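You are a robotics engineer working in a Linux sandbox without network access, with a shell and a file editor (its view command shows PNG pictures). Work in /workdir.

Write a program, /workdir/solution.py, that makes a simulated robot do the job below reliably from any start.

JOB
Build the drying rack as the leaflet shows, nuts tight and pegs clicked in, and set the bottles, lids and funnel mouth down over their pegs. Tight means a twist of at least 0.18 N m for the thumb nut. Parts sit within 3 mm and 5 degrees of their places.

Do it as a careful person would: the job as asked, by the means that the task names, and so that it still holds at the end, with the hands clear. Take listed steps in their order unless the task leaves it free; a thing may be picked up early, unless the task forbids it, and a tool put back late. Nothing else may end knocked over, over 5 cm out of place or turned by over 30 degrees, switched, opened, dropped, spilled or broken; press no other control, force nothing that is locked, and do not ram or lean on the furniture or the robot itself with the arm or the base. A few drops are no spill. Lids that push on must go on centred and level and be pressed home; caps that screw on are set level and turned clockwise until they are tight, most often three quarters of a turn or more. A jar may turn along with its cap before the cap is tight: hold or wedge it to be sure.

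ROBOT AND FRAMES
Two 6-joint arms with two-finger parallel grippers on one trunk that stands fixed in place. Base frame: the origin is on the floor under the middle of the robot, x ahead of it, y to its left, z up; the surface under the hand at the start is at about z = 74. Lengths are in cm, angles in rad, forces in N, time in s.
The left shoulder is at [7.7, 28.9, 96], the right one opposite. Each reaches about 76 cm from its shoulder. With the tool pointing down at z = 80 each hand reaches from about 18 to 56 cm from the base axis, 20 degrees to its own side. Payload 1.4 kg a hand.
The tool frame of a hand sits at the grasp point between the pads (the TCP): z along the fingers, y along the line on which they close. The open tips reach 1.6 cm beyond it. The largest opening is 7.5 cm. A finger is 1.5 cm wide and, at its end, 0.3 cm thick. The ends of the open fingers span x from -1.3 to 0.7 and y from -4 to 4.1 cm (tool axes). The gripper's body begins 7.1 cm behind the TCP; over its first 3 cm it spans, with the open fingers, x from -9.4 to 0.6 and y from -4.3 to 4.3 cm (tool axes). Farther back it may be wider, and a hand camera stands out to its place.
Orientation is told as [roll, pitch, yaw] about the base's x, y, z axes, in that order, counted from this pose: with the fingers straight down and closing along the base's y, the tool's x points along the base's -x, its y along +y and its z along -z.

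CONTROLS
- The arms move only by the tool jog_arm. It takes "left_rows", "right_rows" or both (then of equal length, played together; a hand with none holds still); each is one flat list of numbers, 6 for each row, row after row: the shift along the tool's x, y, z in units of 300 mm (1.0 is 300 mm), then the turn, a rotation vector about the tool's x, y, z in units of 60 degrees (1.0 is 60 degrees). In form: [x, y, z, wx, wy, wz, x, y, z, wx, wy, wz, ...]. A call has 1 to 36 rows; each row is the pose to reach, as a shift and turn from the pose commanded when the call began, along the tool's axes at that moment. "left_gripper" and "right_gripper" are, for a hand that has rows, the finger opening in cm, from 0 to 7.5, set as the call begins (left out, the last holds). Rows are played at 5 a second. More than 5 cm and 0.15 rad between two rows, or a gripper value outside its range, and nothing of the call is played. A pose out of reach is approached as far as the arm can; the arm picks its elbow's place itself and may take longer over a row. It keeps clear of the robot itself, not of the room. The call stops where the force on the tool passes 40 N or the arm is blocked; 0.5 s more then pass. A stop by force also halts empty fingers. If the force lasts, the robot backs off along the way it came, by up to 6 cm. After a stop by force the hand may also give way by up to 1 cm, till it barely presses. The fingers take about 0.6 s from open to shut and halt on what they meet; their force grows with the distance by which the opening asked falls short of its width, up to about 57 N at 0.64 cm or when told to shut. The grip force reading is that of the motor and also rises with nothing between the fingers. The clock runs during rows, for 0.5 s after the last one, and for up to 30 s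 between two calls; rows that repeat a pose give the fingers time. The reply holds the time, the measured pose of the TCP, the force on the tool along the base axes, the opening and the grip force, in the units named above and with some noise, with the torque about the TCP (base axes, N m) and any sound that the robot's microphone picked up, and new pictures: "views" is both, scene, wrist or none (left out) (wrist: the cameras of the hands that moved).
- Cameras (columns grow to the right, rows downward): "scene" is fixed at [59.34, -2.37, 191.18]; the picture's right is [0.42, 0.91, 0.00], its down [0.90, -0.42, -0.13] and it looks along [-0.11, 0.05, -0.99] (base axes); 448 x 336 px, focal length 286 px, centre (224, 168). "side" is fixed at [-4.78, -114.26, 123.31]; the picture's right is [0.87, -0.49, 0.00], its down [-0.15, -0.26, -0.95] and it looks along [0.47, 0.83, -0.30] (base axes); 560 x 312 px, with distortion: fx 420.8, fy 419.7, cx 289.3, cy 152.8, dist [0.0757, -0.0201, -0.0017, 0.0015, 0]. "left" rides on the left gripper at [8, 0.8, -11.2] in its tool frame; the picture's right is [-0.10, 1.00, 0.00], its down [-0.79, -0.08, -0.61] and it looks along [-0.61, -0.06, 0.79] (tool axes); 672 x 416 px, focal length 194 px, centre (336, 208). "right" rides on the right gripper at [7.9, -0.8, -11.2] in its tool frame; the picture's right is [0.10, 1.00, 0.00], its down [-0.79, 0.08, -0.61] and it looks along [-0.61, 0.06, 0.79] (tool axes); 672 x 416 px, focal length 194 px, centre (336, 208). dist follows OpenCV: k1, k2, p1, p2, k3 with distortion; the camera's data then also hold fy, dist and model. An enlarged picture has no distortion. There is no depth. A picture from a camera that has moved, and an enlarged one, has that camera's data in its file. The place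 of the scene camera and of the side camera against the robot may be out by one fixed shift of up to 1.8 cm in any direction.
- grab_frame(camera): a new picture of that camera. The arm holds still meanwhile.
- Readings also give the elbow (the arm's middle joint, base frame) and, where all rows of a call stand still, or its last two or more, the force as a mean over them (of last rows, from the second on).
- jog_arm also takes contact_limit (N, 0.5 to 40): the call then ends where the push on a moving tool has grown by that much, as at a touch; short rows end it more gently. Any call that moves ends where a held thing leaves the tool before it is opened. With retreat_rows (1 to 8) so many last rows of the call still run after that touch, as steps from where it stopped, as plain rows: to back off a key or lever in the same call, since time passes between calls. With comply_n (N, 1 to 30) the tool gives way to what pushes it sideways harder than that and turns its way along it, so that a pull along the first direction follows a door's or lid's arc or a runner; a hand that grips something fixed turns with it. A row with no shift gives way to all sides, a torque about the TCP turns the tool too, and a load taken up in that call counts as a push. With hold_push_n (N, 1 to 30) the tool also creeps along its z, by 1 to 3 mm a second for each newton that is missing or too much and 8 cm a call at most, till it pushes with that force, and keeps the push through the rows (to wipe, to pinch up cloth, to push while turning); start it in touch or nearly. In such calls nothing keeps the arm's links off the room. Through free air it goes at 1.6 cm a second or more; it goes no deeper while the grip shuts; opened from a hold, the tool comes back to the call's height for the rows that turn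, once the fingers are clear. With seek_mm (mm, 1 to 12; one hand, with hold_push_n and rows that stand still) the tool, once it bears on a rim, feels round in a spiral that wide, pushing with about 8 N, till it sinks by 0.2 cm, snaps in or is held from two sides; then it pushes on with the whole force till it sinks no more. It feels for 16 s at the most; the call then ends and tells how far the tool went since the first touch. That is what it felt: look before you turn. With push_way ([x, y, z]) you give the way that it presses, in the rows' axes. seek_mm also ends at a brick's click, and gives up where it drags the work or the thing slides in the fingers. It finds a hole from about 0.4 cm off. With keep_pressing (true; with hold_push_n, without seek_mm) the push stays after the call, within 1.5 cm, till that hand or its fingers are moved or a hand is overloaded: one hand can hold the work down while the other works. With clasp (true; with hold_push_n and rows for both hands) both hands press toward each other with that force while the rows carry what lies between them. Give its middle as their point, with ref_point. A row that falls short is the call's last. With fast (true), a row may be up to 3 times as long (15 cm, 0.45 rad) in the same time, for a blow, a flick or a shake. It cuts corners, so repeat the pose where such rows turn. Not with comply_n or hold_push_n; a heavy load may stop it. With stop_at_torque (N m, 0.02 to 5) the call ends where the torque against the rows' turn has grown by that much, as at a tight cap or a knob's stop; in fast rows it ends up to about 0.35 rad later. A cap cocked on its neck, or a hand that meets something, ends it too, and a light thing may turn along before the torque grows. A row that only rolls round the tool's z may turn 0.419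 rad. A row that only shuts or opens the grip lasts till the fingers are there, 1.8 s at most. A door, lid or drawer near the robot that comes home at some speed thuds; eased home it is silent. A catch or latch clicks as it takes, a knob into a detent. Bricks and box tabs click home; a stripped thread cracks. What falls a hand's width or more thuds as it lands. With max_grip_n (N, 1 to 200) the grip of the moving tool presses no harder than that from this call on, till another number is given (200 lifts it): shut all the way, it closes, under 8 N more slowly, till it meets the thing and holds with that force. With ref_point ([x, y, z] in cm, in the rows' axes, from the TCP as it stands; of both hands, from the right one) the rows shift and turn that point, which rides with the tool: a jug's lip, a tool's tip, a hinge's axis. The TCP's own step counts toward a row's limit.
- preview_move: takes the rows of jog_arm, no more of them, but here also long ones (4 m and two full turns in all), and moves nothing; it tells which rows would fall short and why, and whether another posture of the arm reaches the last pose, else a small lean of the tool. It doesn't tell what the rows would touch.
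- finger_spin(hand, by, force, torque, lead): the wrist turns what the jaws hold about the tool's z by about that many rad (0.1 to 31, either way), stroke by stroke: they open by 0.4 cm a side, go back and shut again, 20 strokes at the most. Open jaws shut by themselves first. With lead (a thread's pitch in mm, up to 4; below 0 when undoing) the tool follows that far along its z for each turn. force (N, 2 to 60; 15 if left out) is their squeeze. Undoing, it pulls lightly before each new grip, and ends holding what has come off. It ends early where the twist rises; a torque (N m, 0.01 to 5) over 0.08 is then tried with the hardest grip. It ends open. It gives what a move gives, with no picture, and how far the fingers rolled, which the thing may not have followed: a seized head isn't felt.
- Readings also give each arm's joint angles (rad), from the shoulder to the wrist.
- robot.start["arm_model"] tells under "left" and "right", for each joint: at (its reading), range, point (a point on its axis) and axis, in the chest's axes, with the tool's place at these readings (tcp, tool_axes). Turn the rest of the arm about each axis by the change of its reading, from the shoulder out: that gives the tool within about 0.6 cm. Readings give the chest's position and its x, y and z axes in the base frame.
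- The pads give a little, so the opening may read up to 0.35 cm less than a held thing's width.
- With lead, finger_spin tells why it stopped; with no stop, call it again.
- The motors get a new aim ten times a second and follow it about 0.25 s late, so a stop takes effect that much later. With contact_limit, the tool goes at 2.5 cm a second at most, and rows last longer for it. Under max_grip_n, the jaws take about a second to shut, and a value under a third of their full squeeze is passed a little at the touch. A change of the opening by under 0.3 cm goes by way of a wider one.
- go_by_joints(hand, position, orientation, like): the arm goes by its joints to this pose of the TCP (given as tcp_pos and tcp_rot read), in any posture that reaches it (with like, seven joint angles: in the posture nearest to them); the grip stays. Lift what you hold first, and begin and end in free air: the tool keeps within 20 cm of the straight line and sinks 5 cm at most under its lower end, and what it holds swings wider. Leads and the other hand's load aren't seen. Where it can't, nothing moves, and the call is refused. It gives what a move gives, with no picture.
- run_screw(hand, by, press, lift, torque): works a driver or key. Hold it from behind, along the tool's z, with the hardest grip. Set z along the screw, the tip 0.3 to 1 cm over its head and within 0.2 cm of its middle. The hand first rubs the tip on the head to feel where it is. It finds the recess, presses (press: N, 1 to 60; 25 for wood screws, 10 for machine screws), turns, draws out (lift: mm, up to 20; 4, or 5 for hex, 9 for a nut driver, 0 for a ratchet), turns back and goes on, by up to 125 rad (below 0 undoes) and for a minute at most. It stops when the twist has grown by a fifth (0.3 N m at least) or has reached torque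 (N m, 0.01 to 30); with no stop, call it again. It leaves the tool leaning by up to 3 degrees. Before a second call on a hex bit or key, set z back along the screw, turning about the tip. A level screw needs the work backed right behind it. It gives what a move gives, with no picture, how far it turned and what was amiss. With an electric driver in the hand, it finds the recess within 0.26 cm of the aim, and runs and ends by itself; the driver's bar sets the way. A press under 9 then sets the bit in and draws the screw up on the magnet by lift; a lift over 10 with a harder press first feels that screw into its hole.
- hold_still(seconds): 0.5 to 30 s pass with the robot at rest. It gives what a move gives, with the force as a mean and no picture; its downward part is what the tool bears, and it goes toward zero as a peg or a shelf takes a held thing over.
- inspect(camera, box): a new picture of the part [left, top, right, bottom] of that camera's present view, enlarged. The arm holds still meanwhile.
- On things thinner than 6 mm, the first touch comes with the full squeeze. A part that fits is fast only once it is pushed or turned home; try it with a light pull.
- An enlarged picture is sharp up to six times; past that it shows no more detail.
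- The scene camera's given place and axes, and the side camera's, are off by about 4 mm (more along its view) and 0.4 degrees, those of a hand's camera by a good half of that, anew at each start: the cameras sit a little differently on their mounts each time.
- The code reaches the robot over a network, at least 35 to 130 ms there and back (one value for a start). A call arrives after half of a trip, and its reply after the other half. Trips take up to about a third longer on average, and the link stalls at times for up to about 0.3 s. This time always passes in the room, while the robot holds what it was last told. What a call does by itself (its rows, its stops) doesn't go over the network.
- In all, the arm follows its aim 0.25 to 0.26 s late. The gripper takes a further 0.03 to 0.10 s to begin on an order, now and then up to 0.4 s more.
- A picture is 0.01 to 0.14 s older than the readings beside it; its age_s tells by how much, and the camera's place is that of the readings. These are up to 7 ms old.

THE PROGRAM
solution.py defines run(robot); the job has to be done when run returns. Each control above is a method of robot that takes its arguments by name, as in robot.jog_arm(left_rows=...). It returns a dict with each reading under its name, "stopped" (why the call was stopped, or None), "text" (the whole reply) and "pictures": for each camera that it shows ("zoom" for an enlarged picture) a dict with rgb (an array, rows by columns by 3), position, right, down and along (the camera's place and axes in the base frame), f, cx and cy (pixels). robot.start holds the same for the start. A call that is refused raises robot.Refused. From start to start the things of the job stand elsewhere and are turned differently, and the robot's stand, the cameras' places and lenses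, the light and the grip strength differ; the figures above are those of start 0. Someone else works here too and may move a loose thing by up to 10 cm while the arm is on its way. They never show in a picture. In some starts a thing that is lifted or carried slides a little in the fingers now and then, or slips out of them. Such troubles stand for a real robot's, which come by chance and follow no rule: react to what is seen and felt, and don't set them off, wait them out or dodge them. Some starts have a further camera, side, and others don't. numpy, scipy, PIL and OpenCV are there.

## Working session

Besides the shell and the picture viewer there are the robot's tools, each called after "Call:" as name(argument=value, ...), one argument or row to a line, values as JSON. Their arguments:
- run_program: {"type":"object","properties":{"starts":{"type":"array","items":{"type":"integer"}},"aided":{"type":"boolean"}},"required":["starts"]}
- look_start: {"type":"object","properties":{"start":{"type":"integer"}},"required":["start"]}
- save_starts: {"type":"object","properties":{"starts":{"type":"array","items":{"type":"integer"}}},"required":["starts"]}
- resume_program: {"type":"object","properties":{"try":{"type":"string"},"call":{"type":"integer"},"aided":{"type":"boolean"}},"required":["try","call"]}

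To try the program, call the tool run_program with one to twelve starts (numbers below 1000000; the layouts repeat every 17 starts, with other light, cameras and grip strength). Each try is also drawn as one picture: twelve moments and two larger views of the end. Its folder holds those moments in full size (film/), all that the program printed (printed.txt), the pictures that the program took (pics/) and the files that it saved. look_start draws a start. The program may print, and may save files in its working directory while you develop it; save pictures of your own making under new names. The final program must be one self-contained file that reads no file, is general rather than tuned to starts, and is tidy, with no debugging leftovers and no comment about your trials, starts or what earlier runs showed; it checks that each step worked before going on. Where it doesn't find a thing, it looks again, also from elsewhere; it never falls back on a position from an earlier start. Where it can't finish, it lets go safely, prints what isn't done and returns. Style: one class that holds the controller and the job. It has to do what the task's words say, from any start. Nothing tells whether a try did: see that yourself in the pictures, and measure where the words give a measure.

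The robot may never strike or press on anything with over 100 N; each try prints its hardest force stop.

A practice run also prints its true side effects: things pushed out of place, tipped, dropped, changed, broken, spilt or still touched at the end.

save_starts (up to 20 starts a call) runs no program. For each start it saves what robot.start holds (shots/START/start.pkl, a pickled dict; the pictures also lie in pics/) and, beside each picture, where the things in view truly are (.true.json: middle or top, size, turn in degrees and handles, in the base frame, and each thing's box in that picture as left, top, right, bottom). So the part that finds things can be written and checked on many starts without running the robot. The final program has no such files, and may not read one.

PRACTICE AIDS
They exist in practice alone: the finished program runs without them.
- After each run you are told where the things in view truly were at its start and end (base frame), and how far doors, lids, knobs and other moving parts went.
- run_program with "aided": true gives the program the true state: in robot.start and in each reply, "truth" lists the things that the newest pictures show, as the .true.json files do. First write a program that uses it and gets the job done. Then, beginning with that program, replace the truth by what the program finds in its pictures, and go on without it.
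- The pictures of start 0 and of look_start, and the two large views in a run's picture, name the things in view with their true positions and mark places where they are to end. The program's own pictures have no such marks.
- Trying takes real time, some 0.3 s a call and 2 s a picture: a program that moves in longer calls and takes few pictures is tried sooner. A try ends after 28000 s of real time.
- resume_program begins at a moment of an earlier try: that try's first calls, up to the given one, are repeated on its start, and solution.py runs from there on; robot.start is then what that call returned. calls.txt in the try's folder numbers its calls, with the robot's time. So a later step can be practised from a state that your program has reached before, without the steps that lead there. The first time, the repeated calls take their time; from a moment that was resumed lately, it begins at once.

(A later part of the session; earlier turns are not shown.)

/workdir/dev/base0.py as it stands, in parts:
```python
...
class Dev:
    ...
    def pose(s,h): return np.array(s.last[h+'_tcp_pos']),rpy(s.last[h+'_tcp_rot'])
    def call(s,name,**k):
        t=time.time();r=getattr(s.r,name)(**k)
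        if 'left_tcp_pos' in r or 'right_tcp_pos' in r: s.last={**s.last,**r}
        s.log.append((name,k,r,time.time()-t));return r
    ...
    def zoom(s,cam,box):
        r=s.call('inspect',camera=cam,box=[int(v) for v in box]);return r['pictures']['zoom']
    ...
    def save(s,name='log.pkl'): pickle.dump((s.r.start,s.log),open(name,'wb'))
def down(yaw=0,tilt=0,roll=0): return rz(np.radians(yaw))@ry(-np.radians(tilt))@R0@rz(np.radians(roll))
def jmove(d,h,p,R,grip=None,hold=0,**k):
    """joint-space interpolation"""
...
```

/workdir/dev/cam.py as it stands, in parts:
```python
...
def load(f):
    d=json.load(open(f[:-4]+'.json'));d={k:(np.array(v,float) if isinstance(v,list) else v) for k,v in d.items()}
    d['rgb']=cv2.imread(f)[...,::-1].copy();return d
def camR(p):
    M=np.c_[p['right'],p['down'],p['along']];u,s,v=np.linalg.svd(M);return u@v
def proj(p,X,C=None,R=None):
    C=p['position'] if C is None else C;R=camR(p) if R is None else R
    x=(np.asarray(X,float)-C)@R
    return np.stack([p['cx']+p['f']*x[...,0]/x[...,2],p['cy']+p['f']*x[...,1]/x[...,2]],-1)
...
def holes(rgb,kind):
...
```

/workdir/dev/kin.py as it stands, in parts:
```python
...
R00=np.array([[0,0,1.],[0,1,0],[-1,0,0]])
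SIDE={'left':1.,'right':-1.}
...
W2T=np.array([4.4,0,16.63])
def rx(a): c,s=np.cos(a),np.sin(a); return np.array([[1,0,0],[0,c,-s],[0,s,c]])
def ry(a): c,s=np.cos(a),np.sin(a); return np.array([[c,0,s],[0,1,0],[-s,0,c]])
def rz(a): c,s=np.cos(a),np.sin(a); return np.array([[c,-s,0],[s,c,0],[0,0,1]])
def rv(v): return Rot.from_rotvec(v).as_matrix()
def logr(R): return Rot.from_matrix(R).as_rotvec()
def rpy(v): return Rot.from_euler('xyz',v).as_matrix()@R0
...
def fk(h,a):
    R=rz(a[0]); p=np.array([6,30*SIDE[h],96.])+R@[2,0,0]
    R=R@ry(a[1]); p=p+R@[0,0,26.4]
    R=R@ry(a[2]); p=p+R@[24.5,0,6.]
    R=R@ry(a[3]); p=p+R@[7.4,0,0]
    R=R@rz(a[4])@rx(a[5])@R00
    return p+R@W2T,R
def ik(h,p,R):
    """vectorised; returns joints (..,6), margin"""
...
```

View /tmp/a.png

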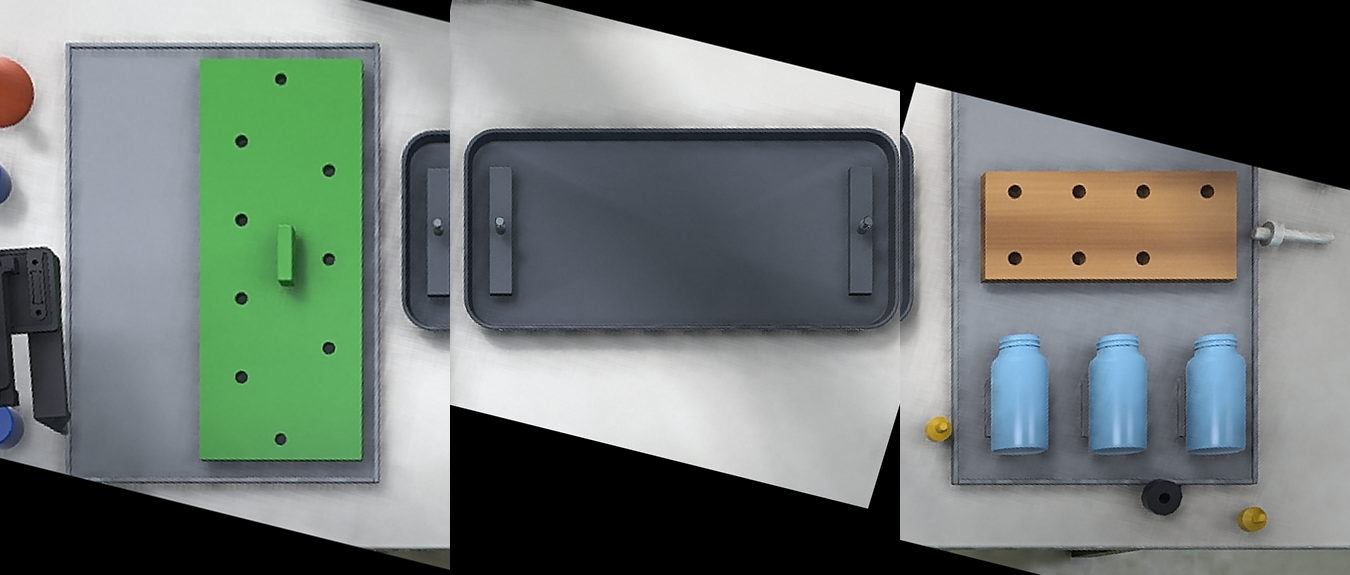

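```bash
cd /workdir/dev; cat > cal1.py <<'EOF'
from cam import *
import pickle,glob,itertools
from scipy.optimize import least_squares
np.set_printoptions(precision=3,suppress=True,linewidth=200)
DECK=np.array([[-14.3,0],[14.3,0],[-9.36,3.12],[-3.12,3.12],[3.12,3.12],[9.36,3.12],[-7.05,-3.82],[0,-3.82],[7.05,-3.82]])
BLOCK=np.array([[-2.6,7.5],[-2.6,2.5],[-2.6,-2.5],[2.6,7.5],[2.6,2.5],[2.6,-2.5],[2.6,-7.5]])
obs=[]
for run in sorted(glob.glob('../runs/005_*')):
    st,log=pickle.load(open(run+'/log.pkl','rb'))
    T={t['name']:t for t in st['truth']};pan=np.array(T['drip pan']['centre']);dk=np.array(T['peg deck']['centre'])
    M={'left':np.c_[DECK+dk[:2],np.full(9,75.6)],'right':np.c_[BLOCK+pan[:2]+[.2,-32.7],np.full(7,76.2)]}
    n=0
    for name,k,r,_ in log:
        for h,p in r.get('pictures',{}).items():
            H=holes(p['rgb'],'deck' if h=='left' else 'block')
            if len(H)<5: continue
            X=M[h];R=camR(p);C=p['position']
            rays=np.c_[(H[:,0]-p['cx'])/p['f'],(H[:,1]-p['cy'])/p['f'],np.ones(len(H))]@R.T;rays/=np.linalg.norm(rays,axis=1)[:,None]
            D=X-C;D/=np.linalg.norm(D,axis=1)[:,None]
            best=None
            for i,j in itertools.product(range(len(H)),range(len(X))):
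                w=np.cross(rays[i],D[j])
                if np.linalg.norm(w)>.17: continue
                x=np.r_[0,0,0,w]
                for th in (12,6,3):
                    uv=proj(p,X,C+x[:3],rv(x[3:])@R);d=np.linalg.norm(uv[:,None]-H[None,:,:2],axis=2)
                    jj=np.nonzero(d.min(1)<th)[0];ii=d.argmin(1)[jj]
                    if len(jj)<5: break
                    x=least_squares(lambda x:np.r_[(proj(p,X[jj],C+x[:3],rv(x[3:])@R)-H[ii,:2]).ravel(),x[:3]*.05],x).x
                else:
                    e=np.sqrt(((proj(p,X[jj],C+x[:3],rv(x[3:])@R)-H[ii,:2])**2).mean())
                    sc=len(jj)-e-np.linalg.norm(x[:3])*.5
                    if best is None or sc>best[0]: best=(sc,jj,ii,x,e)
                    if len(jj)>=min(len(H),len(X)) and e<.5 and np.linalg.norm(x[:3])<2.5: break
            if best is None: continue
            _,jj,ii,x,e=best
            pt,Rt=np.array(r[h+'_tcp_pos']),rpy(r[h+'_tcp_rot'])
            obs.append(dict(run=run[-8:],h=h,a=ik(h,pt,Rt)[0],cam=(Rt.T@(C-pt),Rt.T@R),jj=jj,uv=H[ii,:2],X=X,x=x,e=e,cmd=ik(h,*k['_cmd'][1])[0],F=r[h+'_ft_force']))
            if run.endswith('t4') and n%2: print(h,len(jj),'%.2f'%e,x[:3],np.degrees(x[3:]),np.degrees(obs[-1]['a']).round())
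            n+=1
    print(run,n)
pickle.dump(obs,open('obs1.pkl','wb'))
EOF
python3 cal1.py
```

```text
../runs/005_start12 45
../runs/005_start21 52
left 9 0.05 [-0.446  0.125  0.041] [-1.973 -2.779 -1.548] [ 31.  -3.  52.  58. -19. -46.]
left 6 0.04 [ 0.061  0.534 -0.128] [ 1.392  1.664 -2.451] [-45. -15.  40.  37.  27. -41.]
left 7 0.04 [ 0.187  0.795 -0.237] [-1.91   0.156 -2.257] [ 10.  42. -34.  82.   1.  23.]
left 8 0.05 [ 0.567 -0.138 -0.24 ] [-0.658 -1.834 -1.862] [  6.   2.  35.  46. -38.  80.]
left 8 0.22 [-0.272  0.224 -0.319] [-0.712  1.913 -2.48 ] [ -31.   33.   -8.   69.   22. -100.]
left 8 0.72 [0.311 0.457 0.523] [-1.151  2.456 -1.53 ] [-32.  16.  15.  51.  17. -64.]
left 9 0.06 [ 0.581  0.107 -0.455] [-0.888  0.828 -1.984] [-26.  12.  13.  64.   1.  77.]
left 9 0.03 [-0.482  0.316  0.287] [-1.394 -2.473 -1.805] [ 25.  33. -14.  75. -28. -81.]
left 9 0.04 [ 0.599 -0.05  -0.527] [-0.48   1.089 -2.014] [-25.  20.  11.  58.   6.  98.]
left 9 0.05 [ 0.355  0.268 -0.261] [-0.112  0.063 -2.532] [-14. -21.  49.  41.  -9.  24.]
left 8 0.06 [ 0.575  0.141 -0.349] [-1.203  1.311 -1.882] [-25.  28.  -1.  74.   5.  19.]
left 9 0.03 [-0.319  0.263  0.197] [-1.553  1.438 -2.015] [-25.   2.  16.  72.  16. -93.]
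left 8 0.04 [0.087 0.548 0.082] [-1.709  0.601 -2.27 ] [-15.  41. -28.  79.  -1. -49.]
left 9 0.05 [ 0.444  0.409 -0.282] [-0.801 -1.155 -1.921] [ 17.  30. -21.  77. -25.  80.]
right 6 0.03 [-0.09  -1.144  0.113] [ 1.691  0.692 -1.78 ] [ 25.  30.   4.  58. -24. -86.]
right 7 0.68 [ 0.876 -1.214 -0.02 ] [ 2.275  2.819 -0.998] [ 19.  18.   8.  63. -10. -94.]
right 7 0.04 [ 0.042 -0.04   0.491] [ 2.166 -0.67  -0.771] [-15. -14.  50.  35.  -8.  22.]
right 7 0.04 [-0.4   -0.127  0.06 ] [ 1.857 -0.565 -1.422] [-32. -18.  45.  58.  29. -81.]
right 7 0.04 [-0.065 -0.19   0.794] [ 2.077 -0.057 -1.192] [ 16. -11.  28.  66. -18.  70.]
right 6 0.01 [-0.457 -0.671  0.129] [ 1.638 -0.015 -1.822] [ 15.  16.  24.  56. -10. -60.]
right 7 0.06 [-0.742 -0.33   0.148] [ 1.485 -0.853 -1.828] [-25.  13.   4.  74.  10. -97.]
right 7 0.04 [-0.503 -0.221  0.152] [ 1.645  0.187 -1.277] [  1. -30.  48.  58.  14. -44.]
right 5 0.02 [ 0.031 -1.094  0.047] [ 1.251  1.085 -1.577] [  37.   21.    8.   57.  -18. -104.]
right 7 0.03 [ 0.315 -0.206  0.49 ] [ 1.63  -1.178 -1.442] [-39.   6.  32.  55.   1.  20.]
right 7 0.03 [ 0.074 -0.199  0.629] [ 2.032  0.271 -1.27 ] [ 3. 14. 23. 41. -7. 28.]
right 7 0.04 [-0.563 -0.35   0.189] [ 1.246 -0.415 -1.467] [  -7.    3.   24.   65.    4. -105.]
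right 7 0.03 [ 0.045 -0.211  0.594] [ 1.909  0.391 -1.256] [ 0. 18.  4. 63. -2. 10.]
right 7 0.02 [ 0.114 -0.175  0.425] [ 1.938 -1.112 -1.343] [-33.  10.  11.  63.  -2.  15.]
../runs/005_start4 56
../runs/005_start9 53
```

```bash
cd /workdir/dev; cat > cal2.py <<'EOF'
from cam import *
import pickle,sys
from scipy.optimize import least_squares
np.set_printoptions(precision=3,suppress=True,linewidth=200)
obs=[o for o in pickle.load(open('obs1.pkl','rb')) if o['e']<.12 and len(o['jj'])>=6]
def chain(h,a,dl=np.zeros(5)):
    Ps=[];Ax=[]
    R=rz(a[0]); p=np.array([6,30*SIDE[h],96.]);Ps.append(p);Ax.append(R[:,2]);p=p+R@[2,0,0]
    R=R@ry(a[1]);Ps.append(p);Ax.append(R[:,1]); p=p+R@[0,dl[4],26.4+dl[0]]
    R=R@ry(a[2]);Ps.append(p);Ax.append(R[:,1]); p=p+R@[24.5+dl[1],0,6.+dl[2]]
    R=R@ry(a[3]);Ps.append(p);Ax.append(R[:,1]); p=p+R@[7.4+dl[3],0,0]
    R=R@rz(a[4]);Ps.append(p);Ax.append(R[:,2])
    R=R@rx(a[5]);Ps.append(p);Ax.append(R[:,0]);R=R@R00
    return np.array(Ps),np.array(Ax),p+R@W2T,R
def torque(h,a):
    P,A,p,R=chain(h,a)
    ms=[(1,1.24,(P[1]+P[2])/2),(2,.85,(P[2]+P[3])/2),(3,.46,(P[3]+P[4])/2),(4,.35,P[4]),(5,.65,P[4]+R@[.5,0,7])]
    return np.array([sum(np.cross(c-P[j],[0,0,-9.81*m])@A[j]/100 for k,m,c in ms if k>=j) for j in range(6)])
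for o in obs:o['tq']=torque(o['h'],o['a'])
if __name__=='__main__':
  for variant in ('off','off+flex','off+flex+back','off+flex+back+len','off+flex+dir'):
    print(variant)
    for key in sorted({(o['run'],o['h']) for o in obs}):
        O=[o for o in obs if (o['run'],o['h'])==key];h=key[1]
        c0=np.mean([o['cam'][0] for o in O],0);Rc=Rot.from_matrix([o['cam'][1] for o in O]).mean().as_matrix()
        pic=dict(f=193.8,cx=336,cy=208)
        def res(x):
            out=[]
            for o in O:
                a=o['a']+x[:6]
                if 'flex' in variant: a=a+x[16:22]*o['tq']
                if 'back' in variant: a=a+x[22:28]*np.tanh(o['tq']/.05)
                if 'dir' in variant: a=a+x[22:28]*np.tanh((o['cmd']-o['a'])/.003)
                _,_,p,R=chain(h,a,x[28:33]*('len' in variant))
                X=o['X'];c=X.mean(0);X=(X-c)@rz(x[14]).T+c+[x[12],x[13],x[15]]
                out.append((proj(pic,X[o['jj']],p+R@(c0+x[6:9]),R@rv(x[9:12])@Rc)-o['uv']).ravel())
            sg=np.r_[[.05]*6,[.25]*3,[.005]*3,[.05,.05,.005,.3] if h=='left' else [1,1,.001,.3],[.05]*6,[.02]*6,[.3]*5]
            return np.r_[np.concatenate(out),x/sg*.2]
        s=least_squares(res,np.zeros(33));x=s.x
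        print(key,len(O),'rms %.2f'%np.sqrt((s.fun[:-33]**2).mean()),'off',np.degrees(x[:6]).round(2),'cam',x[6:9].round(2),np.degrees(x[9:12]).round(2),'T',x[12:16].round(2))
        if variant!='off':print('      flex',np.degrees(x[17:21]).round(2),'back',np.degrees(x[22:28]).round(2),x[28:].round(2))
EOF
time python3 cal2.py
```

```text
off
('5_start4', 'left') 23 rms 0.76 off [ 0.75 -0.79  0.94 -0.11 -1.8   3.13] cam [-0.15 -0.09 -0.25] [0.09 0.49 0.06] T [-0.36  0.07 -0.    0.33]
('5_start4', 'right') 25 rms 0.58 off [-0.29 -0.02  0.78 -0.34  1.57  1.29] cam [ 0.04  0.18 -0.41] [ 0.12  0.21 -0.04] T [-0.45  0.6  -0.   -0.5 ]
('5_start9', 'left') 20 rms 0.71 off [ 0.5  -0.    0.66  0.75 -0.95 -2.49] cam [ 0.28  0.19 -0.2 ] [ 0.34 -0.28 -0.07] T [-0.72 -0.08 -0.   -0.09]
('5_start9', 'right') 22 rms 0.66 off [-0.44  0.83 -0.77  3.29  0.74  0.44] cam [ 0.12 -0.22 -0.49] [-0.33 -0.46  0.06] T [-1.37  0.17 -0.   -0.13]
('_start12', 'left') 13 rms 0.55 off [ 0.76 -0.47  1.06 -1.32 -1.31 -0.79] cam [-0.32  0.14 -0.25] [ 0.18  0.09 -0.05] T [ 0.07 -0.01  0.   -0.09]
('_start12', 'right') 20 rms 0.58 off [-0.36  0.91 -0.01 -0.53  0.42 -1.51] cam [-0.08 -0.16 -0.43] [-0.2   0.32  0.03] T [-0.12  0.03  0.   -0.67]
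('_start21', 'left') 15 rms 0.45 off [ 0.85 -0.35  0.94 -0.21 -1.9   3.28] cam [ 0.19  0.11 -0.4 ] [0.43 0.21 0.01] T [-0.39  0.08 -0.    0.22]
('_start21', 'right') 25 rms 0.65 off [-0.32  0.06 -0.1   0.52  1.48  1.37] cam [-0.03 -0.06 -0.65] [-0.09  0.06  0.03] T [-0.34  0.53 -0.    0.  ]
off+flex
('5_start4', 'left') 23 rms 0.57 off [ 0.73 -0.62  0.65 -0.27 -1.73  3.16] cam [-0.11 -0.08  0.05] [0.15 0.47 0.05] T [-0.28  0.06 -0.01 -0.03]
      flex [0.01 0.05 0.59 0.25] back [0. 0. 0. 0. 0. 0.] [0. 0. 0. 0. 0.]
('5_start4', 'right') 25 rms 0.46 off [-0.36 -0.75  0.53 -0.58  1.55  1.29] cam [0.16 0.21 0.08] [ 0.19 -0.04 -0.05] T [-0.5   0.55 -0.   -0.87]
      flex [0.05 0.16 0.74 1.67] back [0. 0. 0. 0. 0. 0.] [0. 0. 0. 0. 0.]
('5_start9', 'left') 20 rms 0.64 off [ 0.48 -0.91  1.23  0.45 -0.94 -2.54] cam [ 0.16  0.16 -0.66] [ 0.27 -0.14 -0.07] T [-0.8  -0.09  0.    0.5 ]
      flex [ 0.05  0.01 -0.25 -1.95] back [0. 0. 0. 0. 0. 0.] [0. 0. 0. 0. 0.]
('5_start9', 'right') 22 rms 0.62 off [-0.46 -0.55 -0.35  3.12  0.66  0.38] cam [ 0.05 -0.26  0.  ] [-0.46 -0.35  0.08] T [-1.46  0.12 -0.   -0.32]
      flex [0.07 0.04 0.63 1.81] back [0. 0. 0. 0. 0. 0.] [0. 0. 0. 0. 0.]
('_start12', 'left') 13 rms 0.41 off [ 0.67 -0.53  2.17 -1.24 -1.21 -0.86] cam [-0.18  0.01  0.13] [-0.02 -0.12 -0.01] T [ 0.13 -0.    0.   -0.38]
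      flex [ 0.01 -0.28  1.62  0.82] back [0. 0. 0. 0. 0. 0.] [0. 0. 0. 0. 0.]
('_start12', 'right') 20 rms 0.49 off [-0.31 -0.68 -0.25 -1.03  0.44 -1.49] cam [-0.13 -0.16 -0.37] [-0.22  0.3   0.03] T [-0.29  0.07 -0.   -0.46]
      flex [ 0.07  0.3  -0.1  -0.14] back [0. 0. 0. 0. 0. 0.] [0. 0. 0. 0. 0.]
('_start21', 'left') 15 rms 0.34 off [ 0.92  0.01  0.5  -0.46 -1.94  3.36] cam [ 0.11  0.13 -0.24] [ 0.49  0.34 -0.  ] T [-0.25  0.06 -0.   -0.09]
      flex [-0.02  0.09  0.48 -0.33] back [0. 0. 0. 0. 0. 0.] [0. 0. 0. 0. 0.]
('_start21', 'right') 25 rms 0.58 off [-0.36 -1.58 -0.87  0.23  1.42  1.36] cam [-0.07 -0.04 -0.22] [-0.03  0.08  0.03] T [-0.5   0.5  -0.   -0.14]
      flex [0.08 0.38 0.28 1.42] back [0. 0. 0. 0. 0. 0.] [0. 0. 0. 0. 0.]
off+flex+back
('5_start4', 'left') 23 rms 0.56 off [ 0.74 -0.42  0.52 -0.24 -1.73  3.18] cam [-0.09 -0.09 -0.01] [0.13 0.41 0.06] T [-0.29  0.07 -0.01 -0.  ]
      flex [ 0.01  0.05  0.48 -0.67] back [-0.   -0.07  0.08  0.02  0.11  0.4 ] [0. 0. 0. 0. 0.]
('5_start4', 'right') 25 rms 0.41 off [-0.4  -0.86  0.49 -0.57  1.54  1.25] cam [0.17 0.18 0.01] [ 0.13 -0.06 -0.04] T [-0.54  0.53 -0.   -0.75]
      flex [0.06 0.17 0.61 0.54] back [ 0.   -0.14  0.08  0.    0.19  1.03] [0. 0. 0. 0. 0.]
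('5_start9', 'left') 20 rms 0.61 off [ 0.48 -1.17  1.13  0.33 -0.95 -2.52] cam [ 0.21  0.14 -0.41] [ 0.25 -0.26 -0.06] T [-0.89 -0.11 -0.    0.33]
      flex [ 0.06  0.08 -0.41 -1.56] back [-0.   -0.19  0.18  0.1   0.13  3.84] [0. 0. 0. 0. 0.]
('5_start9', 'right') 22 rms 0.61 off [-0.45 -0.39 -0.34  3.02  0.66  0.39] cam [ 0.07 -0.25 -0.02] [-0.45 -0.38  0.07] T [-1.46  0.13 -0.   -0.37]
      flex [0.07 0.06 0.56 1.27] back [ 0.   -0.06 -0.05  0.02  0.08 -2.21] [0. 0. 0. 0. 0.]
('_start12', 'left') 13 rms 0.40 off [ 0.59 -0.5   1.91 -1.43 -1.13 -0.91] cam [-0.26  0.02  0.14] [-0.    0.04 -0.02] T [ 0.14 -0.    0.   -0.45]
      flex [ 0.   -0.25  1.21  1.73] back [-0.   -0.08  0.31  0.06 -0.12 -1.61] [0. 0. 0. 0. 0.]
('_start12', 'right') 20 rms 0.48 off [-0.32 -0.69  0.11 -0.85  0.44 -1.5 ] cam [-0.13 -0.15 -0.34] [-0.19  0.31  0.03] T [-0.3   0.06  0.   -0.4 ]
      flex [ 0.08  0.18 -0.15 -0.49] back [ 0.   -0.11  0.02  0.08  0.08  0.17] [0. 0. 0. 0. 0.]
('_start21', 'left') 15 rms 0.32 off [ 0.92 -0.09  0.59 -0.26 -1.93  3.31] cam [ 0.13  0.11 -0.36] [0.47 0.3  0.  ] T [-0.26  0.06 -0.    0.13]
      flex [-0.01  0.02  0.02 -1.19] back [ 0.   -0.01  0.09  0.08  0.06  0.  ] [0. 0. 0. 0. 0.]
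('_start21', 'right') 25 rms 0.53 off [-0.34 -1.45 -0.38  0.24  1.54  1.41] cam [ 0.02  0.05 -0.09] [ 0.15 -0.05 -0.  ] T [-0.49  0.57 -0.   -0.21]
      flex [ 0.08  0.29 -0.01  0.82] back [ 0.   -0.23 -0.06  0.13  0.14 -1.99] [0. 0. 0. 0. 0.]
off+flex+back+len
('5_start4', 'left') 23 rms 0.47 off [ 0.73 -1.4   0.77  0.6  -1.76  3.1 ] cam [-0.09 -0.08 -0.05] [0.14 0.43 0.05] T [-0.33  0.07 -0.    0.37]
      flex [ 0.11 -0.1   0.99 -0.72] back [ 0.   -0.22  0.12  0.    0.14 -0.63] [ 0.43 -0.01 -0.01  0.46  0.01]
('5_start4', 'right') 25 rms 0.40 off [-0.38 -1.06  0.71 -0.31  1.63  1.27] cam [ 0.17  0.2  -0.09] [ 0.17 -0.06 -0.05] T [-0.55  0.53 -0.   -0.63]
      flex [0.07 0.06 0.99 0.18] back [ 0.   -0.17  0.11 -0.01  0.19  0.99] [ 0.07 -0.09 -0.05  0.22 -0.07]
('5_start9', 'left') 20 rms 0.55 off [ 0.4  -0.53  1.3   0.61 -1.15 -2.56] cam [ 0.17  0.08 -0.48] [ 0.08 -0.16 -0.05] T [-0.9  -0.1  -0.   -0.05]
      flex [ 0.02 -0.19  0.66 -0.99] back [-0.   -0.08  0.21  0.09  0.04  0.66] [ 0.15 -0.46 -0.13  0.8   0.17]
('5_start9', 'right') 22 rms 0.57 off [-0.39 -0.69  0.85  2.79  0.87  0.41] cam [-0.   -0.23 -0.51] [-0.37 -0.32  0.07] T [-1.53  0.09 -0.   -0.59]
      flex [ 0.06 -0.22  1.52 -0.86] back [-0.   -0.11  0.14  0.02  0.11 -1.59] [-0.01 -0.3  -0.02  1.11 -0.2 ]
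('_start12', 'left') 13 rms 0.38 off [ 0.6  -1.02  2.44 -0.41 -1.2  -0.94] cam [-0.15 -0.01  0.15] [-0.05 -0.2  -0.01] T [ 0.1  -0.01  0.   -0.04]
      flex [ 0.07 -0.55  1.86  1.59] back [ 0.   -0.16  0.39  0.02 -0.1  -1.78] [ 0.25 -0.02 -0.08  0.2   0.02]
('_start12', 'right') 20 rms 0.48 off [-0.31 -0.5  -0.01 -0.69  0.53 -1.48] cam [-0.12 -0.1  -0.36] [-0.08  0.3   0.01] T [-0.3   0.06 -0.   -0.09]
      flex [ 0.07  0.15 -0.4  -0.67] back [ 0.   -0.08 -0.    0.09  0.08 -0.04] [-0.   -0.07 -0.03 -0.24 -0.05]
('_start21', 'left') 15 rms 0.25 off [ 0.75 -1.33  0.9  -0.23 -2.2   3.09] cam [0.12 0.05 0.09] [0.31 0.39 0.02] T [-0.25  0.05 -0.    0.13]
      flex [0.12 0.05 0.32 0.71] back [-0.   -0.21  0.14  0.06  0.05 -0.21] [0.41 0.15 0.01 0.02 0.26]
('_start21', 'right') 25 rms 0.51 off [-0.36 -3.09  0.01  0.45  1.6   1.39] cam [0.01 0.1  0.09] [ 0.24  0.03 -0.02] T [-0.47  0.53 -0.   -0.49]
      flex [0.23 0.4  0.48 1.46] back [ 0.   -0.49  0.    0.11  0.17 -2.63] [ 0.45  0.51  0.14  0.44 -0.08]
off+flex+dir
('5_start4', 'left') 23 rms 0.53 off [ 1.21 -0.58  0.67 -0.24 -1.71  3.2 ] cam [-0.14 -0.08 -0.12] [0.16 0.51 0.05] T [-0.27  0.07 -0.01  0.16]
      flex [-0.    0.05  0.46 -0.45] back [-0.53  0.04 -0.02 -0.01 -0.02 -0.04] [0. 0. 0. 0. 0.]
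('5_start4', 'right') 25 rms 0.35 off [-0.36 -0.51  0.25 -0.24  1.58  1.27] cam [0.21 0.15 0.01] [ 0.07 -0.14 -0.03] T [-0.41  0.57 -0.   -0.67]
      flex [0.05 0.11 0.65 1.35] back [-0.13 -0.07 -0.04 -0.02 -0.   -0.03] [0. 0. 0. 0. 0.]
('5_start9', 'left') 20 rms 0.43 off [ 0.46 -0.68  1.08  0.64 -0.91 -2.62] cam [ 0.11  0.12 -0.72] [ 0.16 -0.1  -0.06] T [-0.67 -0.08  0.    0.66]
      flex [ 0.05 -0.07 -0.03 -2.17] back [-0.18 -0.07 -0.02 -0.   -0.03 -0.08] [0. 0. 0. 0. 0.]
('5_start9', 'right') 22 rms 0.40 off [-0.34 -0.5  -0.57  3.32  0.62  0.5 ] cam [ 0.05 -0.28  0.05] [-0.51 -0.29  0.08] T [-1.3   0.19 -0.   -0.17]
      flex [0.06 0.   0.67 1.3 ] back [-0.16 -0.01  0.04  0.01 -0.01  0.12] [0. 0. 0. 0. 0.]
('_start12', 'left') 13 rms 0.28 off [ 0.71 -0.27  0.87 -1.63 -1.27 -0.78] cam [-0.3   0.02 -0.36] [-0.    0.07 -0.02] T [ 0.09 -0.    0.   -0.06]
      flex [-0.04  0.09  1.02 -0.33] back [-0.05  0.15 -0.02 -0.01  0.04 -0.02] [0. 0. 0. 0. 0.]
('_start12', 'right') 20 rms 0.35 off [-0.37 -0.45 -0.23 -0.19  0.44 -1.56] cam [ 0.03 -0.12 -0.08] [-0.18 -0.    0.02] T [-0.25  0.02  0.   -0.51]
      flex [0.08 0.1  0.33 0.68] back [-0.15 -0.1   0.01 -0.   -0.06  0.02] [0. 0. 0. 0. 0.]
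('_start21', 'left') 15 rms 0.25 off [ 0.91 -0.05  1.26  0.46 -1.94  3.33] cam [ 0.26  0.16 -0.12] [ 0.52  0.11 -0.01] T [-0.24  0.05 -0.    0.2 ]
      flex [-0.02 -0.27  0.98  0.2 ] back [-0.17  0.08  0.03  0.02 -0.07 -0.1 ] [0. 0. 0. 0. 0.]
('_start21', 'right') 25 rms 0.39 off [-0.28 -0.78 -0.02  0.41  1.54  1.4 ] cam [-0.15 -0.09 -0.45] [-0.09  0.19  0.04] T [-0.33  0.53 -0.    0.01]
      flex [ 0.06  0.05  0.54 -0.48] back [-0.2  -0.01 -0.02  0.01 -0.11  0.08] [0. 0. 0. 0. 0.]
real	0m32.056s
user	0m38.064s
sys	0m0.153s
```

```bash
cd /workdir/dev; cat > stiff.py <<'EOF'
from cal2 import *
import glob
for run in sorted(glob.glob('../runs/005_*')):
    st,log=pickle.load(open(run+'/log.pkl','rb'))
    D={'left':[],'right':[]};cams={'left':[],'right':[]};prev={}
    for name,k,r,_ in log:
        h,(pc,Rc)=k['_cmd'];pt,Rt=np.array(r[h+'_tcp_pos']),rpy(r[h+'_tcp_rot'])
        a=ik(h,pt,Rt)[0];ac=ik(h,pc,Rc)[0];P,A,p,R=chain(h,a)
        tau=np.array([np.cross(p-P[j],r[h+'_ft_force'])@A[j]/100+A[j]@r[h+'_moment'] for j in range(6)])
        if h in r['pictures']:
            q=r['pictures'][h];cams[h].append(np.r_[Rt.T@(q['position']-pt),Rot.from_matrix(Rt.T@camR(q)).as_rotvec()])
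            if h in prev and np.abs(ac-prev[h]).max()>.1: D[h].append((ac-a,tau,ac-prev[h],torque(h,a)))
        prev[h]=ac
    for h in D:
        dq,tau,mv,tq=[np.array(v) for v in zip(*D[h])]
        print(run[-7:],h,'cam',np.mean(cams[h],0),np.std(cams[h],0))
        print('  K',np.array([np.polyfit(dq[:,j],tau[:,j],1)[0] for j in range(6)]).round(0),'corr',np.array([np.corrcoef(dq[:,j],tau[:,j])[0,1] for j in range(6)]).round(2))
        out=[]
        for j in range(6):
            ok=np.abs(mv[:,j])>.06;s=np.sign(mv[ok,j]);A=np.c_[s,s*np.abs(tq[ok,j]),np.ones(ok.sum()),tq[ok,j]] if j in(1,2) else np.c_[s,np.ones(ok.sum())]
            c=np.linalg.lstsq(A,np.degrees(dq[ok,j]),rcond=None)[0];out.append('%s~%.2f'%(c.round(2),np.std(A@c-np.degrees(dq[ok,j]))))
        print('  ',' '.join(out))
EOF
python3 stiff.py
```

```text
start12 left cam [  7.978   0.777 -11.213  -0.496  -0.548   1.602] [0.032 0.048 0.019 0.001 0.001 0.001]
  K [ -19.   39. -106.   50.   10.   -3.] corr [-0.35  0.76 -0.73  0.38  0.41 -0.16]
   [0.28 0.06]~0.27 [ 0.02  0.1  -0.35  0.02]~0.27 [ 1.5  -0.21 -0.18  0.06]~0.38 [ 0.39 -0.1 ]~0.32 [ 0.38 -0.11]~0.15 [0.53 0.06]~0.30
start12 right cam [  7.936  -0.793 -11.158  -0.533  -0.484   1.416] [0.038 0.05  0.018 0.001 0.001 0.001]
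  K [  7.  36. -96.  44.  -7.  -5.] corr [ 0.09  0.77 -0.69  0.33 -0.42 -0.18]
   [0.18 0.04]~0.22 [-0.19  0.11 -0.6   0.06]~0.23 [-0.52  0.22 -0.81  0.17]~0.38 [0.35 0.09]~0.26 [ 0.48 -0.01]~0.11 [0.36 0.04]~0.21
start21 left cam [  7.913   0.769 -11.198  -0.496  -0.547   1.602] [0.048 0.064 0.026 0.001 0.001 0.001]
  K [ -38.   36. -100.   43.    7.    2.] corr [-0.38  0.65 -0.7   0.41  0.36  0.08]
   [0.21 0.15]~0.14 [ 0.17  0.05  0.24 -0.03]~0.27 [-1.54  0.44  3.38 -0.72]~0.41 [ 0.46 -0.29]~0.35 [ 0.44 -0.08]~0.18 [0.31 0.07]~0.19
start21 right cam [  7.98   -0.741 -11.172  -0.534  -0.484   1.415] [0.074 0.068 0.038 0.001 0.001 0.001]
  K [-35.  26. -93.  27.   2.  -9.] corr [-0.47  0.66 -0.82  0.25  0.11 -0.44]
   [ 0.24 -0.  ]~0.24 [ 0.61  0.01  0.04 -0.01]~0.24 [ 1.35 -0.18 -1.26  0.26]~0.44 [ 0.43 -0.09]~0.35 [ 0.52 -0.07]~0.13 [ 0.4  -0.05]~0.27
_start4 left cam [  7.977   0.78  -11.22   -0.496  -0.548   1.602] [0.039 0.067 0.02  0.001 0.001 0.001]
  K [-27.  26. -30.  11.   5. -15.] corr [-0.38  0.53 -0.27  0.09  0.24 -0.56]
   [0.28 0.87]~0.28 [ 0.73 -0.03  0.32 -0.06]~0.47 [ 5.16 -1.07 -2.93  0.71]~0.72 [ 0.2  -0.11]~0.41 [ 0.47 -0.14]~0.22 [ 0.36 -0.78]~0.25
_start4 right cam [  7.916  -0.787 -11.156  -0.533  -0.484   1.416] [0.067 0.068 0.026 0.001 0.001 0.001]
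  K [ -37.   24. -103.   32.    5.   -6.] corr [-0.48  0.62 -0.75  0.26  0.25 -0.37]
   [ 0.31 -0.07]~0.21 [ 0.18  0.08  0.14 -0.02]~0.19 [ 0.03  0.1   1.22 -0.34]~0.27 [0.44 0.24]~0.24 [0.51 0.01]~0.17 [ 0.52 -0.03]~0.21
_start9 left cam [  7.969   0.79  -11.224  -0.496  -0.547   1.601] [0.04  0.049 0.02  0.001 0.001 0.001]
  K [ -60.   35. -106.   66.    0.  -11.] corr [-0.43  0.6  -0.79  0.53  0.01 -0.48]
   [0.2  0.05]~0.11 [ 0.71  0.    0.53 -0.06]~0.20 [ 1.09 -0.1  -1.81  0.34]~0.34 [0.46 0.1 ]~0.31 [0.59 0.01]~0.14 [0.47 0.04]~0.20
_start9 right cam [  7.946  -0.814 -11.16   -0.533  -0.484   1.415] [0.058 0.055 0.029 0.001 0.001 0.001]
  K [-12.  41. -97.  57.  -4.  -9.] corr [-0.11  0.76 -0.69  0.38 -0.25 -0.36]
   [ 0.22 -0.04]~0.15 [ 0.54  0.02 -0.24  0.03]~0.28 [ 2.39 -0.37 -1.51  0.28]~0.44 [0.4  0.09]~0.42 [ 0.45 -0.06]~0.17 [ 0.43 -0.03]~0.18
```

```bash
cd /workdir
cat > solution.py <<'EOF'
import sys; sys.path.insert(0,'/workdir/dev')
from base0 import *
def run(robot):
    sys.stdout=open('out.txt','w')
    d=Dev(robot);T={t['name']:t for t in robot.start['truth']}
    h='right'
    def A(): return ik(h,*d.pose(h))[0]
    p=np.array([48,-8,84.]);R=down(25,30)
    jmove(d,h,[40,-15,92],R);jmove(d,h,p,R)
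    a0=ik(h,p,R)[0]
    for k in range(3):
        r=d.call('hold_still',seconds=1);print('still',np.degrees(A()-a0),r[h+'_ft_force'])
    so=sys.stdout
    for x in list(np.arange(0,2.1,.25))+list(np.arange(1.75,-2.1,-.25))+list(np.arange(-1.75,.6,.25)):
        sys.stdout=open('/dev/null','w');r=jmove(d,h,*fk(h,a0+np.radians(x)));sys.stdout=so
        print('step',x,np.degrees(A()-a0),r[h+'_ft_force'],r[h+'_moment'],r['time_s'])
    for k in range(3):
        r=d.call('hold_still',seconds=2);print('still',np.degrees(A()-a0),r[h+'_ft_force'])
    # press on table
    p=np.array([33,-8,79.]);R=down(40,20)
    jmove(d,h,p+[0,0,8],R,grip=0);jmove(d,h,p,R)
    for z in list(np.arange(78,71.9,-.5))+[73,74,75,76,78]:
        sys.stdout=open('/dev/null','w');r=jmove(d,h,[33,-8,z],R,hold=2);sys.stdout=so
        pm,Rm=d.pose(h);print('press',z,pm,np.degrees(logr(Rm@R.T)),np.degrees(ik(h,*d.cmd[h])[0]-A()),r[h+'_ft_force'],r[h+'_moment'],r['stopped'])
        if r['stopped']: print(r['text']);break
    jmove(d,h,p+[0,0,8],R)
    for g in (0,2,4,7.5):
        jmove(d,h,p+[0,0,8],R,grip=g,hold=3);print(g,d.last['right_finger_gap'],d.last['right_grip_force']);d.zoom('right',[250,140,420,245])
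    d.save()
EOF
```

```text
(no output)
```

Call:
run_program(
  starts=[7],
  aided=true,
)

```text
start 7: the program ran to its end; ended at 75 s after 72 calls; force stops 0; side effects: none; picture: runs/006_start7/film.png
truly, at the start (base frame, cm): drip pan middle [43.6, 2.0, 76.0], turned -90.0 degrees; peg deck middle [38.4, 29.0, 76.2], turned 0.0 degrees; wide-mouth bottle middle [30.3, -23.1, 76.7], turned 90.0 degrees; deep lid middle [48.6, 40.0, 75.9], turned -97.0 degrees; wide-mouth bottle middle [30.3, -30.7, 76.7], turned 90.0 degrees; deep lid middle [32.9, 50.5, 75.3], turned -177.0 degrees; wide-mouth bottle middle [30.3, -38.3, 76.7], turned 90.0 degrees; deep lid middle [36.1, 44.2, 75.9], turned -179.0 degrees; small funnel middle [42.2, 52.3, 77.3], turned 98.0 degrees; thumb nut middle [52.2, -31.3, 75.4], turned 92.0 degrees; thumb nut middle [36.3, -47.9, 74.8], turned -149.0 degrees; long peg middle [37.7, -25.9, 78.0], turned 22.0 degrees; long peg middle [28.2, -48.4, 77.4], turned 13.0 degrees; long peg middle [45.3, -47.0, 77.4], turned 127.0 degrees; long peg middle [43.3, -41.5, 78.0], turned 38.0 degrees; short peg middle [59.5, -42.3, 75.6], turned -124.0 degrees
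truly, at the end (base frame, cm): drip pan middle [43.6, 2.0, 76.0], turned -90.0 degrees; peg deck middle [38.4, 29.0, 76.2], turned 0.0 degrees; wide-mouth bottle middle [30.3, -23.1, 76.7], turned 90.0 degrees; deep lid middle [48.6, 40.0, 75.9], turned -97.0 degrees; wide-mouth bottle middle [30.3, -30.7, 76.7], turned 90.0 degrees; deep lid middle [32.9, 50.5, 75.3], turned -177.0 degrees; wide-mouth bottle middle [30.3, -38.3, 76.7], turned 90.0 degrees; deep lid middle [36.1, 44.2, 75.9], turned -179.0 degrees; small funnel middle [42.2, 52.3, 77.3], turned 98.0 degrees; thumb nut middle [52.2, -31.3, 75.4], turned 92.0 degrees; thumb nut middle [36.3, -47.9, 74.8], turned -149.0 degrees; long peg middle [37.7, -25.9, 78.0], turned 22.0 degrees; long peg middle [28.2, -48.4, 77.4], turned 13.0 degrees; long peg middle [45.3, -47.0, 77.4], turned 127.0 degrees; long peg middle [43.3, -41.5, 78.0], turned 38.0 degrees; short peg middle [59.5, -42.3, 75.6], turned -124.0 degrees
```

```bash
cd /workdir; cut -c1-190 runs/006*/out.txt
```

```text
right t 1.6 to [ 40. -15.  92.] err [ 0.23 -0.08 -0.4 ] [-0.209  0.698 -0.879] dq [-0.265  1.138 -0.571  0.114 -0.175  0.604] None False rt 1.3
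right t 3.0 to [48. -8. 84.] err [-0.49 -0.24 -0.02] [-0.049  0.458  0.181] dq [-0.021 -0.797  1.229 -0.064  0.246 -0.126] None False rt 1.3
still [-0.05  -0.765  1.147  0.042  0.263 -0.116] [-5.0, -3.7, 0.7]
still [-0.045 -0.748  1.095  0.078  0.26  -0.111] [-5.1, -3.9, 1.0]
still [-0.025 -0.787  1.199 -0.101  0.246 -0.097] [-5.4, -3.5, 0.5]
step 0.0 [-0.025 -0.797  1.189 -0.082  0.246 -0.097] [-4.0, -3.0, 0.7] [-0.01, 0.06, 0.07] 8.5
step 0.25 [ 0.292 -0.721  1.193 -0.165  0.317 -0.021] [0.0, 0.0, 1.5] [-0.01, 0.07, 0.07] 9.3
step 0.5 [ 0.406 -0.093  1.091  0.225  0.362  0.202] [-3.6, -2.7, 0.6] [-0.06, 0.0, 0.07] 10.1
step 0.75 [0.561 0.056 1.038 0.234 0.469 0.542] [-2.3, -2.3, 1.3] [-0.06, 0.02, 0.03] 10.9
step 1.0 [0.905 0.377 1.246 0.329 0.49  1.016] [-0.7, -1.3, 0.7] [-0.03, -0.01, 0.03] 11.8
step 1.25 [1.181 0.549 1.217 0.813 0.538 1.129] [1.7, -0.4, 1.8] [-0.05, -0.02, 0.02] 12.5
step 1.5 [1.222 0.784 1.23  1.164 1.068 1.084] [-0.3, -1.0, 0.9] [-0.06, -0.04, 0.01] 13.3
step 1.75 [1.636 0.93  1.564 0.998 1.235 1.722] [0.6, -0.4, 1.8] [-0.05, 0.0, 0.01] 14.1
step 2.0 [1.913 1.08  1.929 1.283 1.299 1.742] [0.0, -0.8, 2.3] [-0.08, -0.04, 0.02] 14.9
step 1.75 [1.742 1.271 1.77  1.594 1.3   1.807] [-6.5, -4.3, 1.1] [-0.05, -0.04, -0.03] 15.7
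step 1.5 [1.625 1.282 1.776 1.581 1.293 1.701] [-2.4, -0.9, -1.4] [-0.01, -0.05, -0.05] 16.5
step 1.25 [1.544 1.259 1.773 1.382 1.229 1.671] [-4.2, -1.0, -0.9] [0.03, -0.03, -0.06] 17.3
step 1.0 [1.216 1.156 1.773 1.096 1.197 1.311] [-1.6, -0.3, 1.5] [0.0, 0.1, -0.01] 18.1
step 0.75 [1.005 1.145 1.423 0.956 1.104 0.952] [-2.6, -1.2, -1.4] [0.09, 0.01, -0.02] 18.9
step 0.5 [0.815 1.149 1.262 0.853 0.689 0.824] [-1.3, -1.5, -1.6] [0.08, 0.04, 0.0] 19.7
step 0.25 [0.607 1.015 1.143 0.552 0.355 0.724] [-1.2, -0.1, -3.5] [0.04, 0.04, -0.01] 20.5
step 0.0 [0.399 0.848 0.763 0.363 0.229 0.216] [4.1, 2.0, -2.3] [-0.02, 0.09, 0.04] 21.2
step -0.25 [ 0.206  0.627  0.642  0.033 -0.11   0.13 ] [0.5, 0.8, -2.0] [0.05, 0.08, -0.02] 22.0
step -0.5 [-0.122  0.381 -0.03   0.038 -0.276 -0.179] [3.1, 2.5, -2.5] [-0.01, 0.09, -0.04] 22.8
step -0.75 [-0.533  0.325 -0.261 -0.249 -0.294 -0.4  ] [3.2, 3.3, -2.1] [0.03, 0.08, -0.03] 23.6
step -1.0 [-0.82   0.051 -0.53  -0.67  -0.642 -0.568] [-2.3, -0.9, -3.2] [0.05, 0.02, 0.01] 24.4
step -1.25 [-1.127 -0.349 -0.364 -1.192 -0.641 -1.087] [-1.4, -0.5, -1.3] [0.02, 0.05, 0.0] 25.2
step -1.5 [-1.355 -0.489 -0.913 -1.297 -0.948 -1.099] [-1.7, -0.9, -2.9] [0.06, 0.06, -0.01] 26.0
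step -1.75 [-1.533 -0.547 -1.85  -1.392 -1.436 -1.455] [1.9, 2.2, -2.3] [0.05, 0.08, -0.01] 26.9
step -2.0 [-1.886 -0.954 -1.911 -1.563 -1.428 -1.66 ] [3.5, 2.5, -0.2] [-0.01, 0.06, -0.05] 27.7
step -1.75 [-1.824 -0.842 -1.992 -1.653 -1.399 -1.704] [3.3, 0.6, -0.4] [0.0, 0.06, -0.06] 28.5
step -1.5 [-1.66  -0.888 -1.871 -1.728 -1.312 -1.663] [0.9, 0.4, 0.3] [0.0, 0.03, 0.0] 29.3
step -1.25 [-1.577 -0.829 -1.896 -1.47  -1.247 -1.497] [-0.9, -0.3, -0.5] [0.01, -0.06, -0.03] 30.1
step -1.0 [-1.318 -0.924 -1.521 -1.456 -1.272 -1.278] [0.5, -1.1, -0.5] [0.02, -0.05, -0.04] 30.9
step -0.75 [-0.978 -0.828 -1.549 -1.003 -1.212 -1.082] [1.2, 0.8, 1.3] [-0.04, 0.01, 0.02] 31.6
step -0.5 [-0.815 -0.759 -1.3   -0.64  -0.877 -1.031] [1.8, 0.9, 1.6] [-0.07, -0.04, 0.06] 32.5
step -0.25 [-0.435 -0.805 -0.716 -0.65  -0.821 -0.361] [2.5, 1.1, 1.9] [-0.03, -0.02, -0.01] 33.2
step 0.0 [-0.136 -0.761  0.056 -0.558 -0.511 -0.133] [1.1, 0.5, 0.6] [-0.08, 0.0, 0.01] 34.0
step 0.25 [ 0.064 -0.644  0.267 -0.501 -0.137 -0.05 ] [-1.5, -1.4, 2.5] [-0.03, -0.08, 0.02] 34.8
step 0.5 [ 0.542 -0.441  0.632 -0.496 -0.124  0.377] [0.2, 0.2, 1.4] [-0.01, -0.03, 0.08] 35.6
still [ 0.561 -0.397  0.669 -0.462 -0.128  0.496] [-0.8, -0.9, 1.8]
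still [ 0.577 -0.355  0.61  -0.33  -0.131  0.514] [-0.2, -0.2, 1.7]
still [ 0.562 -0.369  0.739 -0.394 -0.005  0.403] [1.2, 0.0, 1.4]
right t 44.8 to [33. -8. 87.] err [ 0.33  0.11 -0.3 ] [ 0.015 -0.355 -0.831] dq [-0.117  0.711 -0.075 -0.954 -0.422  0.526] None False rt 1.3
right t 45.7 to [33. -8. 79.] err [0.29 0.47 0.51] [ 0.388 -0.716 -0.354] dq [ 0.342 -0.414 -0.689  0.326 -0.422  0.641] None False rt 0.7
press 78.0 [33.21 -7.7  78.49] [ 0.163 -0.531 -0.373] [-0.296  0.512  0.623 -0.62   0.429 -0.556] [-0.2, 0.6, 2.4] [-0.04, 0.02, -0.04] None
press 77.5 [33.26 -7.65 77.97] [ 0.273 -0.663 -0.374] [-0.308  0.48   0.581 -0.374  0.432 -0.566] [-0.2, 1.1, 1.7] [-0.05, 0.03, -0.07] None
press 77.0 [33.13 -7.75 77.33] [ 0.2   -0.575 -0.259] [-0.311  0.461  0.189 -0.078  0.393 -0.462] [0.1, 0.3, 2.4] [-0.08, 0.04, -0.05] None
press 76.5 [33.21 -7.78 76.85] [ 0.233 -0.697 -0.279] [-0.212  0.499  0.166  0.022  0.415 -0.37 ] [0.3, 0.9, 1.5] [-0.09, -0.01, -0.05] None
press 76.0 [33.2  -7.8  76.36] [ 0.16  -0.609 -0.164] [-0.191  0.499  0.234 -0.16   0.368 -0.243] [-0.7, 1.1, 1.4] [-0.08, 0.06, -0.02] None
press 75.5 [33.19 -7.81 75.96] [ 0.16  -0.609 -0.164] [-0.189  0.71   0.218 -0.355  0.368 -0.24 ] [0.1, 0.5, 5.0] [-0.08, 0.04, -0.04] None
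press 75.0 [33.17 -7.79 75.93] [ 0.16  -0.609 -0.164] [-0.237  1.572  0.354 -1.354  0.385 -0.286] [-2.5, -1.1, 8.4] [-0.11, 0.07, -0.01] None
press 74.5 [33.17 -7.78 75.87] [ 0.16  -0.609 -0.164] [-0.25   2.382  0.481 -2.29   0.389 -0.298] [-3.1, -2.3, 11.8] [-0.11, 0.1, 0.01] None
press 74.0 [33.17 -7.79 75.83] [ 0.16  -0.609 -0.164] [-0.237  3.26   0.558 -3.245  0.385 -0.286] [-4.0, -3.4, 17.3] [-0.17, 0.15, -0.01] None
press 73.5 [33.17 -7.81 75.8 ] [ 0.16  -0.609 -0.164] [-0.211  4.178  0.599 -4.204  0.375 -0.261] [-5.5, -4.6, 21.0] [-0.16, 0.11, -0.04] None
press 73.0 [33.16 -7.81 75.77] [ 0.16  -0.609 -0.164] [-0.221  5.101  0.63  -5.158  0.379 -0.271] [-7.7, -5.2, 25.4] [-0.1, 0.09, -0.05] None
press 72.5 [33.17 -7.81 75.74] [ 0.123 -0.565 -0.164] [-0.211  5.986  0.744 -6.214  0.376 -0.261] [-9.6, -7.7, 30.0] [-0.14, 0.11, -0.07] None
press 72.0 [33.1  -7.89 75.5 ] [-0.098 -0.302 -0.221] [-0.185  6.53   0.792 -7.15   0.39  -0.29 ] [-9.5, -7.0, 31.8] [-0.16, 0.13, -0.09] None
press 73 [33.19 -7.81 75.77] [ 0.164 -0.53  -0.144] [-0.161  5.038  0.758 -5.281  0.301 -0.214] [-7.2, -4.7, 25.9] [-0.16, 0.11, -0.06] None
press 74 [33.2  -7.82 75.84] [ 0.164 -0.53  -0.144] [-0.136  3.243  0.639 -3.367  0.292 -0.191] [-5.0, -2.8, 17.3] [-0.12, 0.02, -0.07] None
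press 75 [33.2  -7.83 75.93] [ 0.164 -0.53  -0.144] [-0.123  1.547  0.415 -1.447  0.288 -0.179] [-2.7, -1.1, 8.6] [-0.03, -0.05, 0.0] None
press 76 [33.22 -7.83 75.98] [ 0.164 -0.53  -0.144] [-0.101 -0.196  0.143  0.569  0.28  -0.158] [-0.4, 0.3, 0.2] [-0.01, -0.08, -0.06] None
press 78 [32.73 -8.26 77.46] [-0.757  0.566 -0.084] [-0.068 -0.815 -0.224  0.122  0.267 -0.067] [-1.0, -0.4, -2.7] [0.01, -0.06, -0.06] None
right t 68.4 to [33. -8. 87.] err [-0.26 -0.44 -0.87] [-0.757  0.566 -0.084] dq [-0.231  0.539  1.415 -1.069 -0.193 -0.161] None False rt 0.9
right t 69.8 to [33. -8. 87.] err [-0.25 -0.44 -0.86] [-0.757  0.566 -0.084] dq [-0.231  0.539  1.357 -1.069 -0.193 -0.161] None False rt 1.0
0 0.0 42.3
right t 71.5 to [33. -8. 87.] err [-0.23 -0.43 -0.85] [-0.683  0.479 -0.084] dq [-0.231  0.539  1.357 -1.069 -0.193 -0.161] None False rt 1.1
2 1.99 0.1
right t 73.2 to [33. -8. 87.] err [-0.25 -0.42 -0.78] [-0.568  0.426 -0.065] dq [-0.117  0.424  1.357 -1.069 -0.193 -0.161] None False rt 1.0
4 4.0 0.2
right t 74.8 to [33. -8. 87.] err [-0.26 -0.43 -0.76] [-0.725  0.443  0.011] dq [-0.117  0.424  1.243 -0.84  -0.307 -0.161] None False rt 1.0
7.5 7.5 0.0
```

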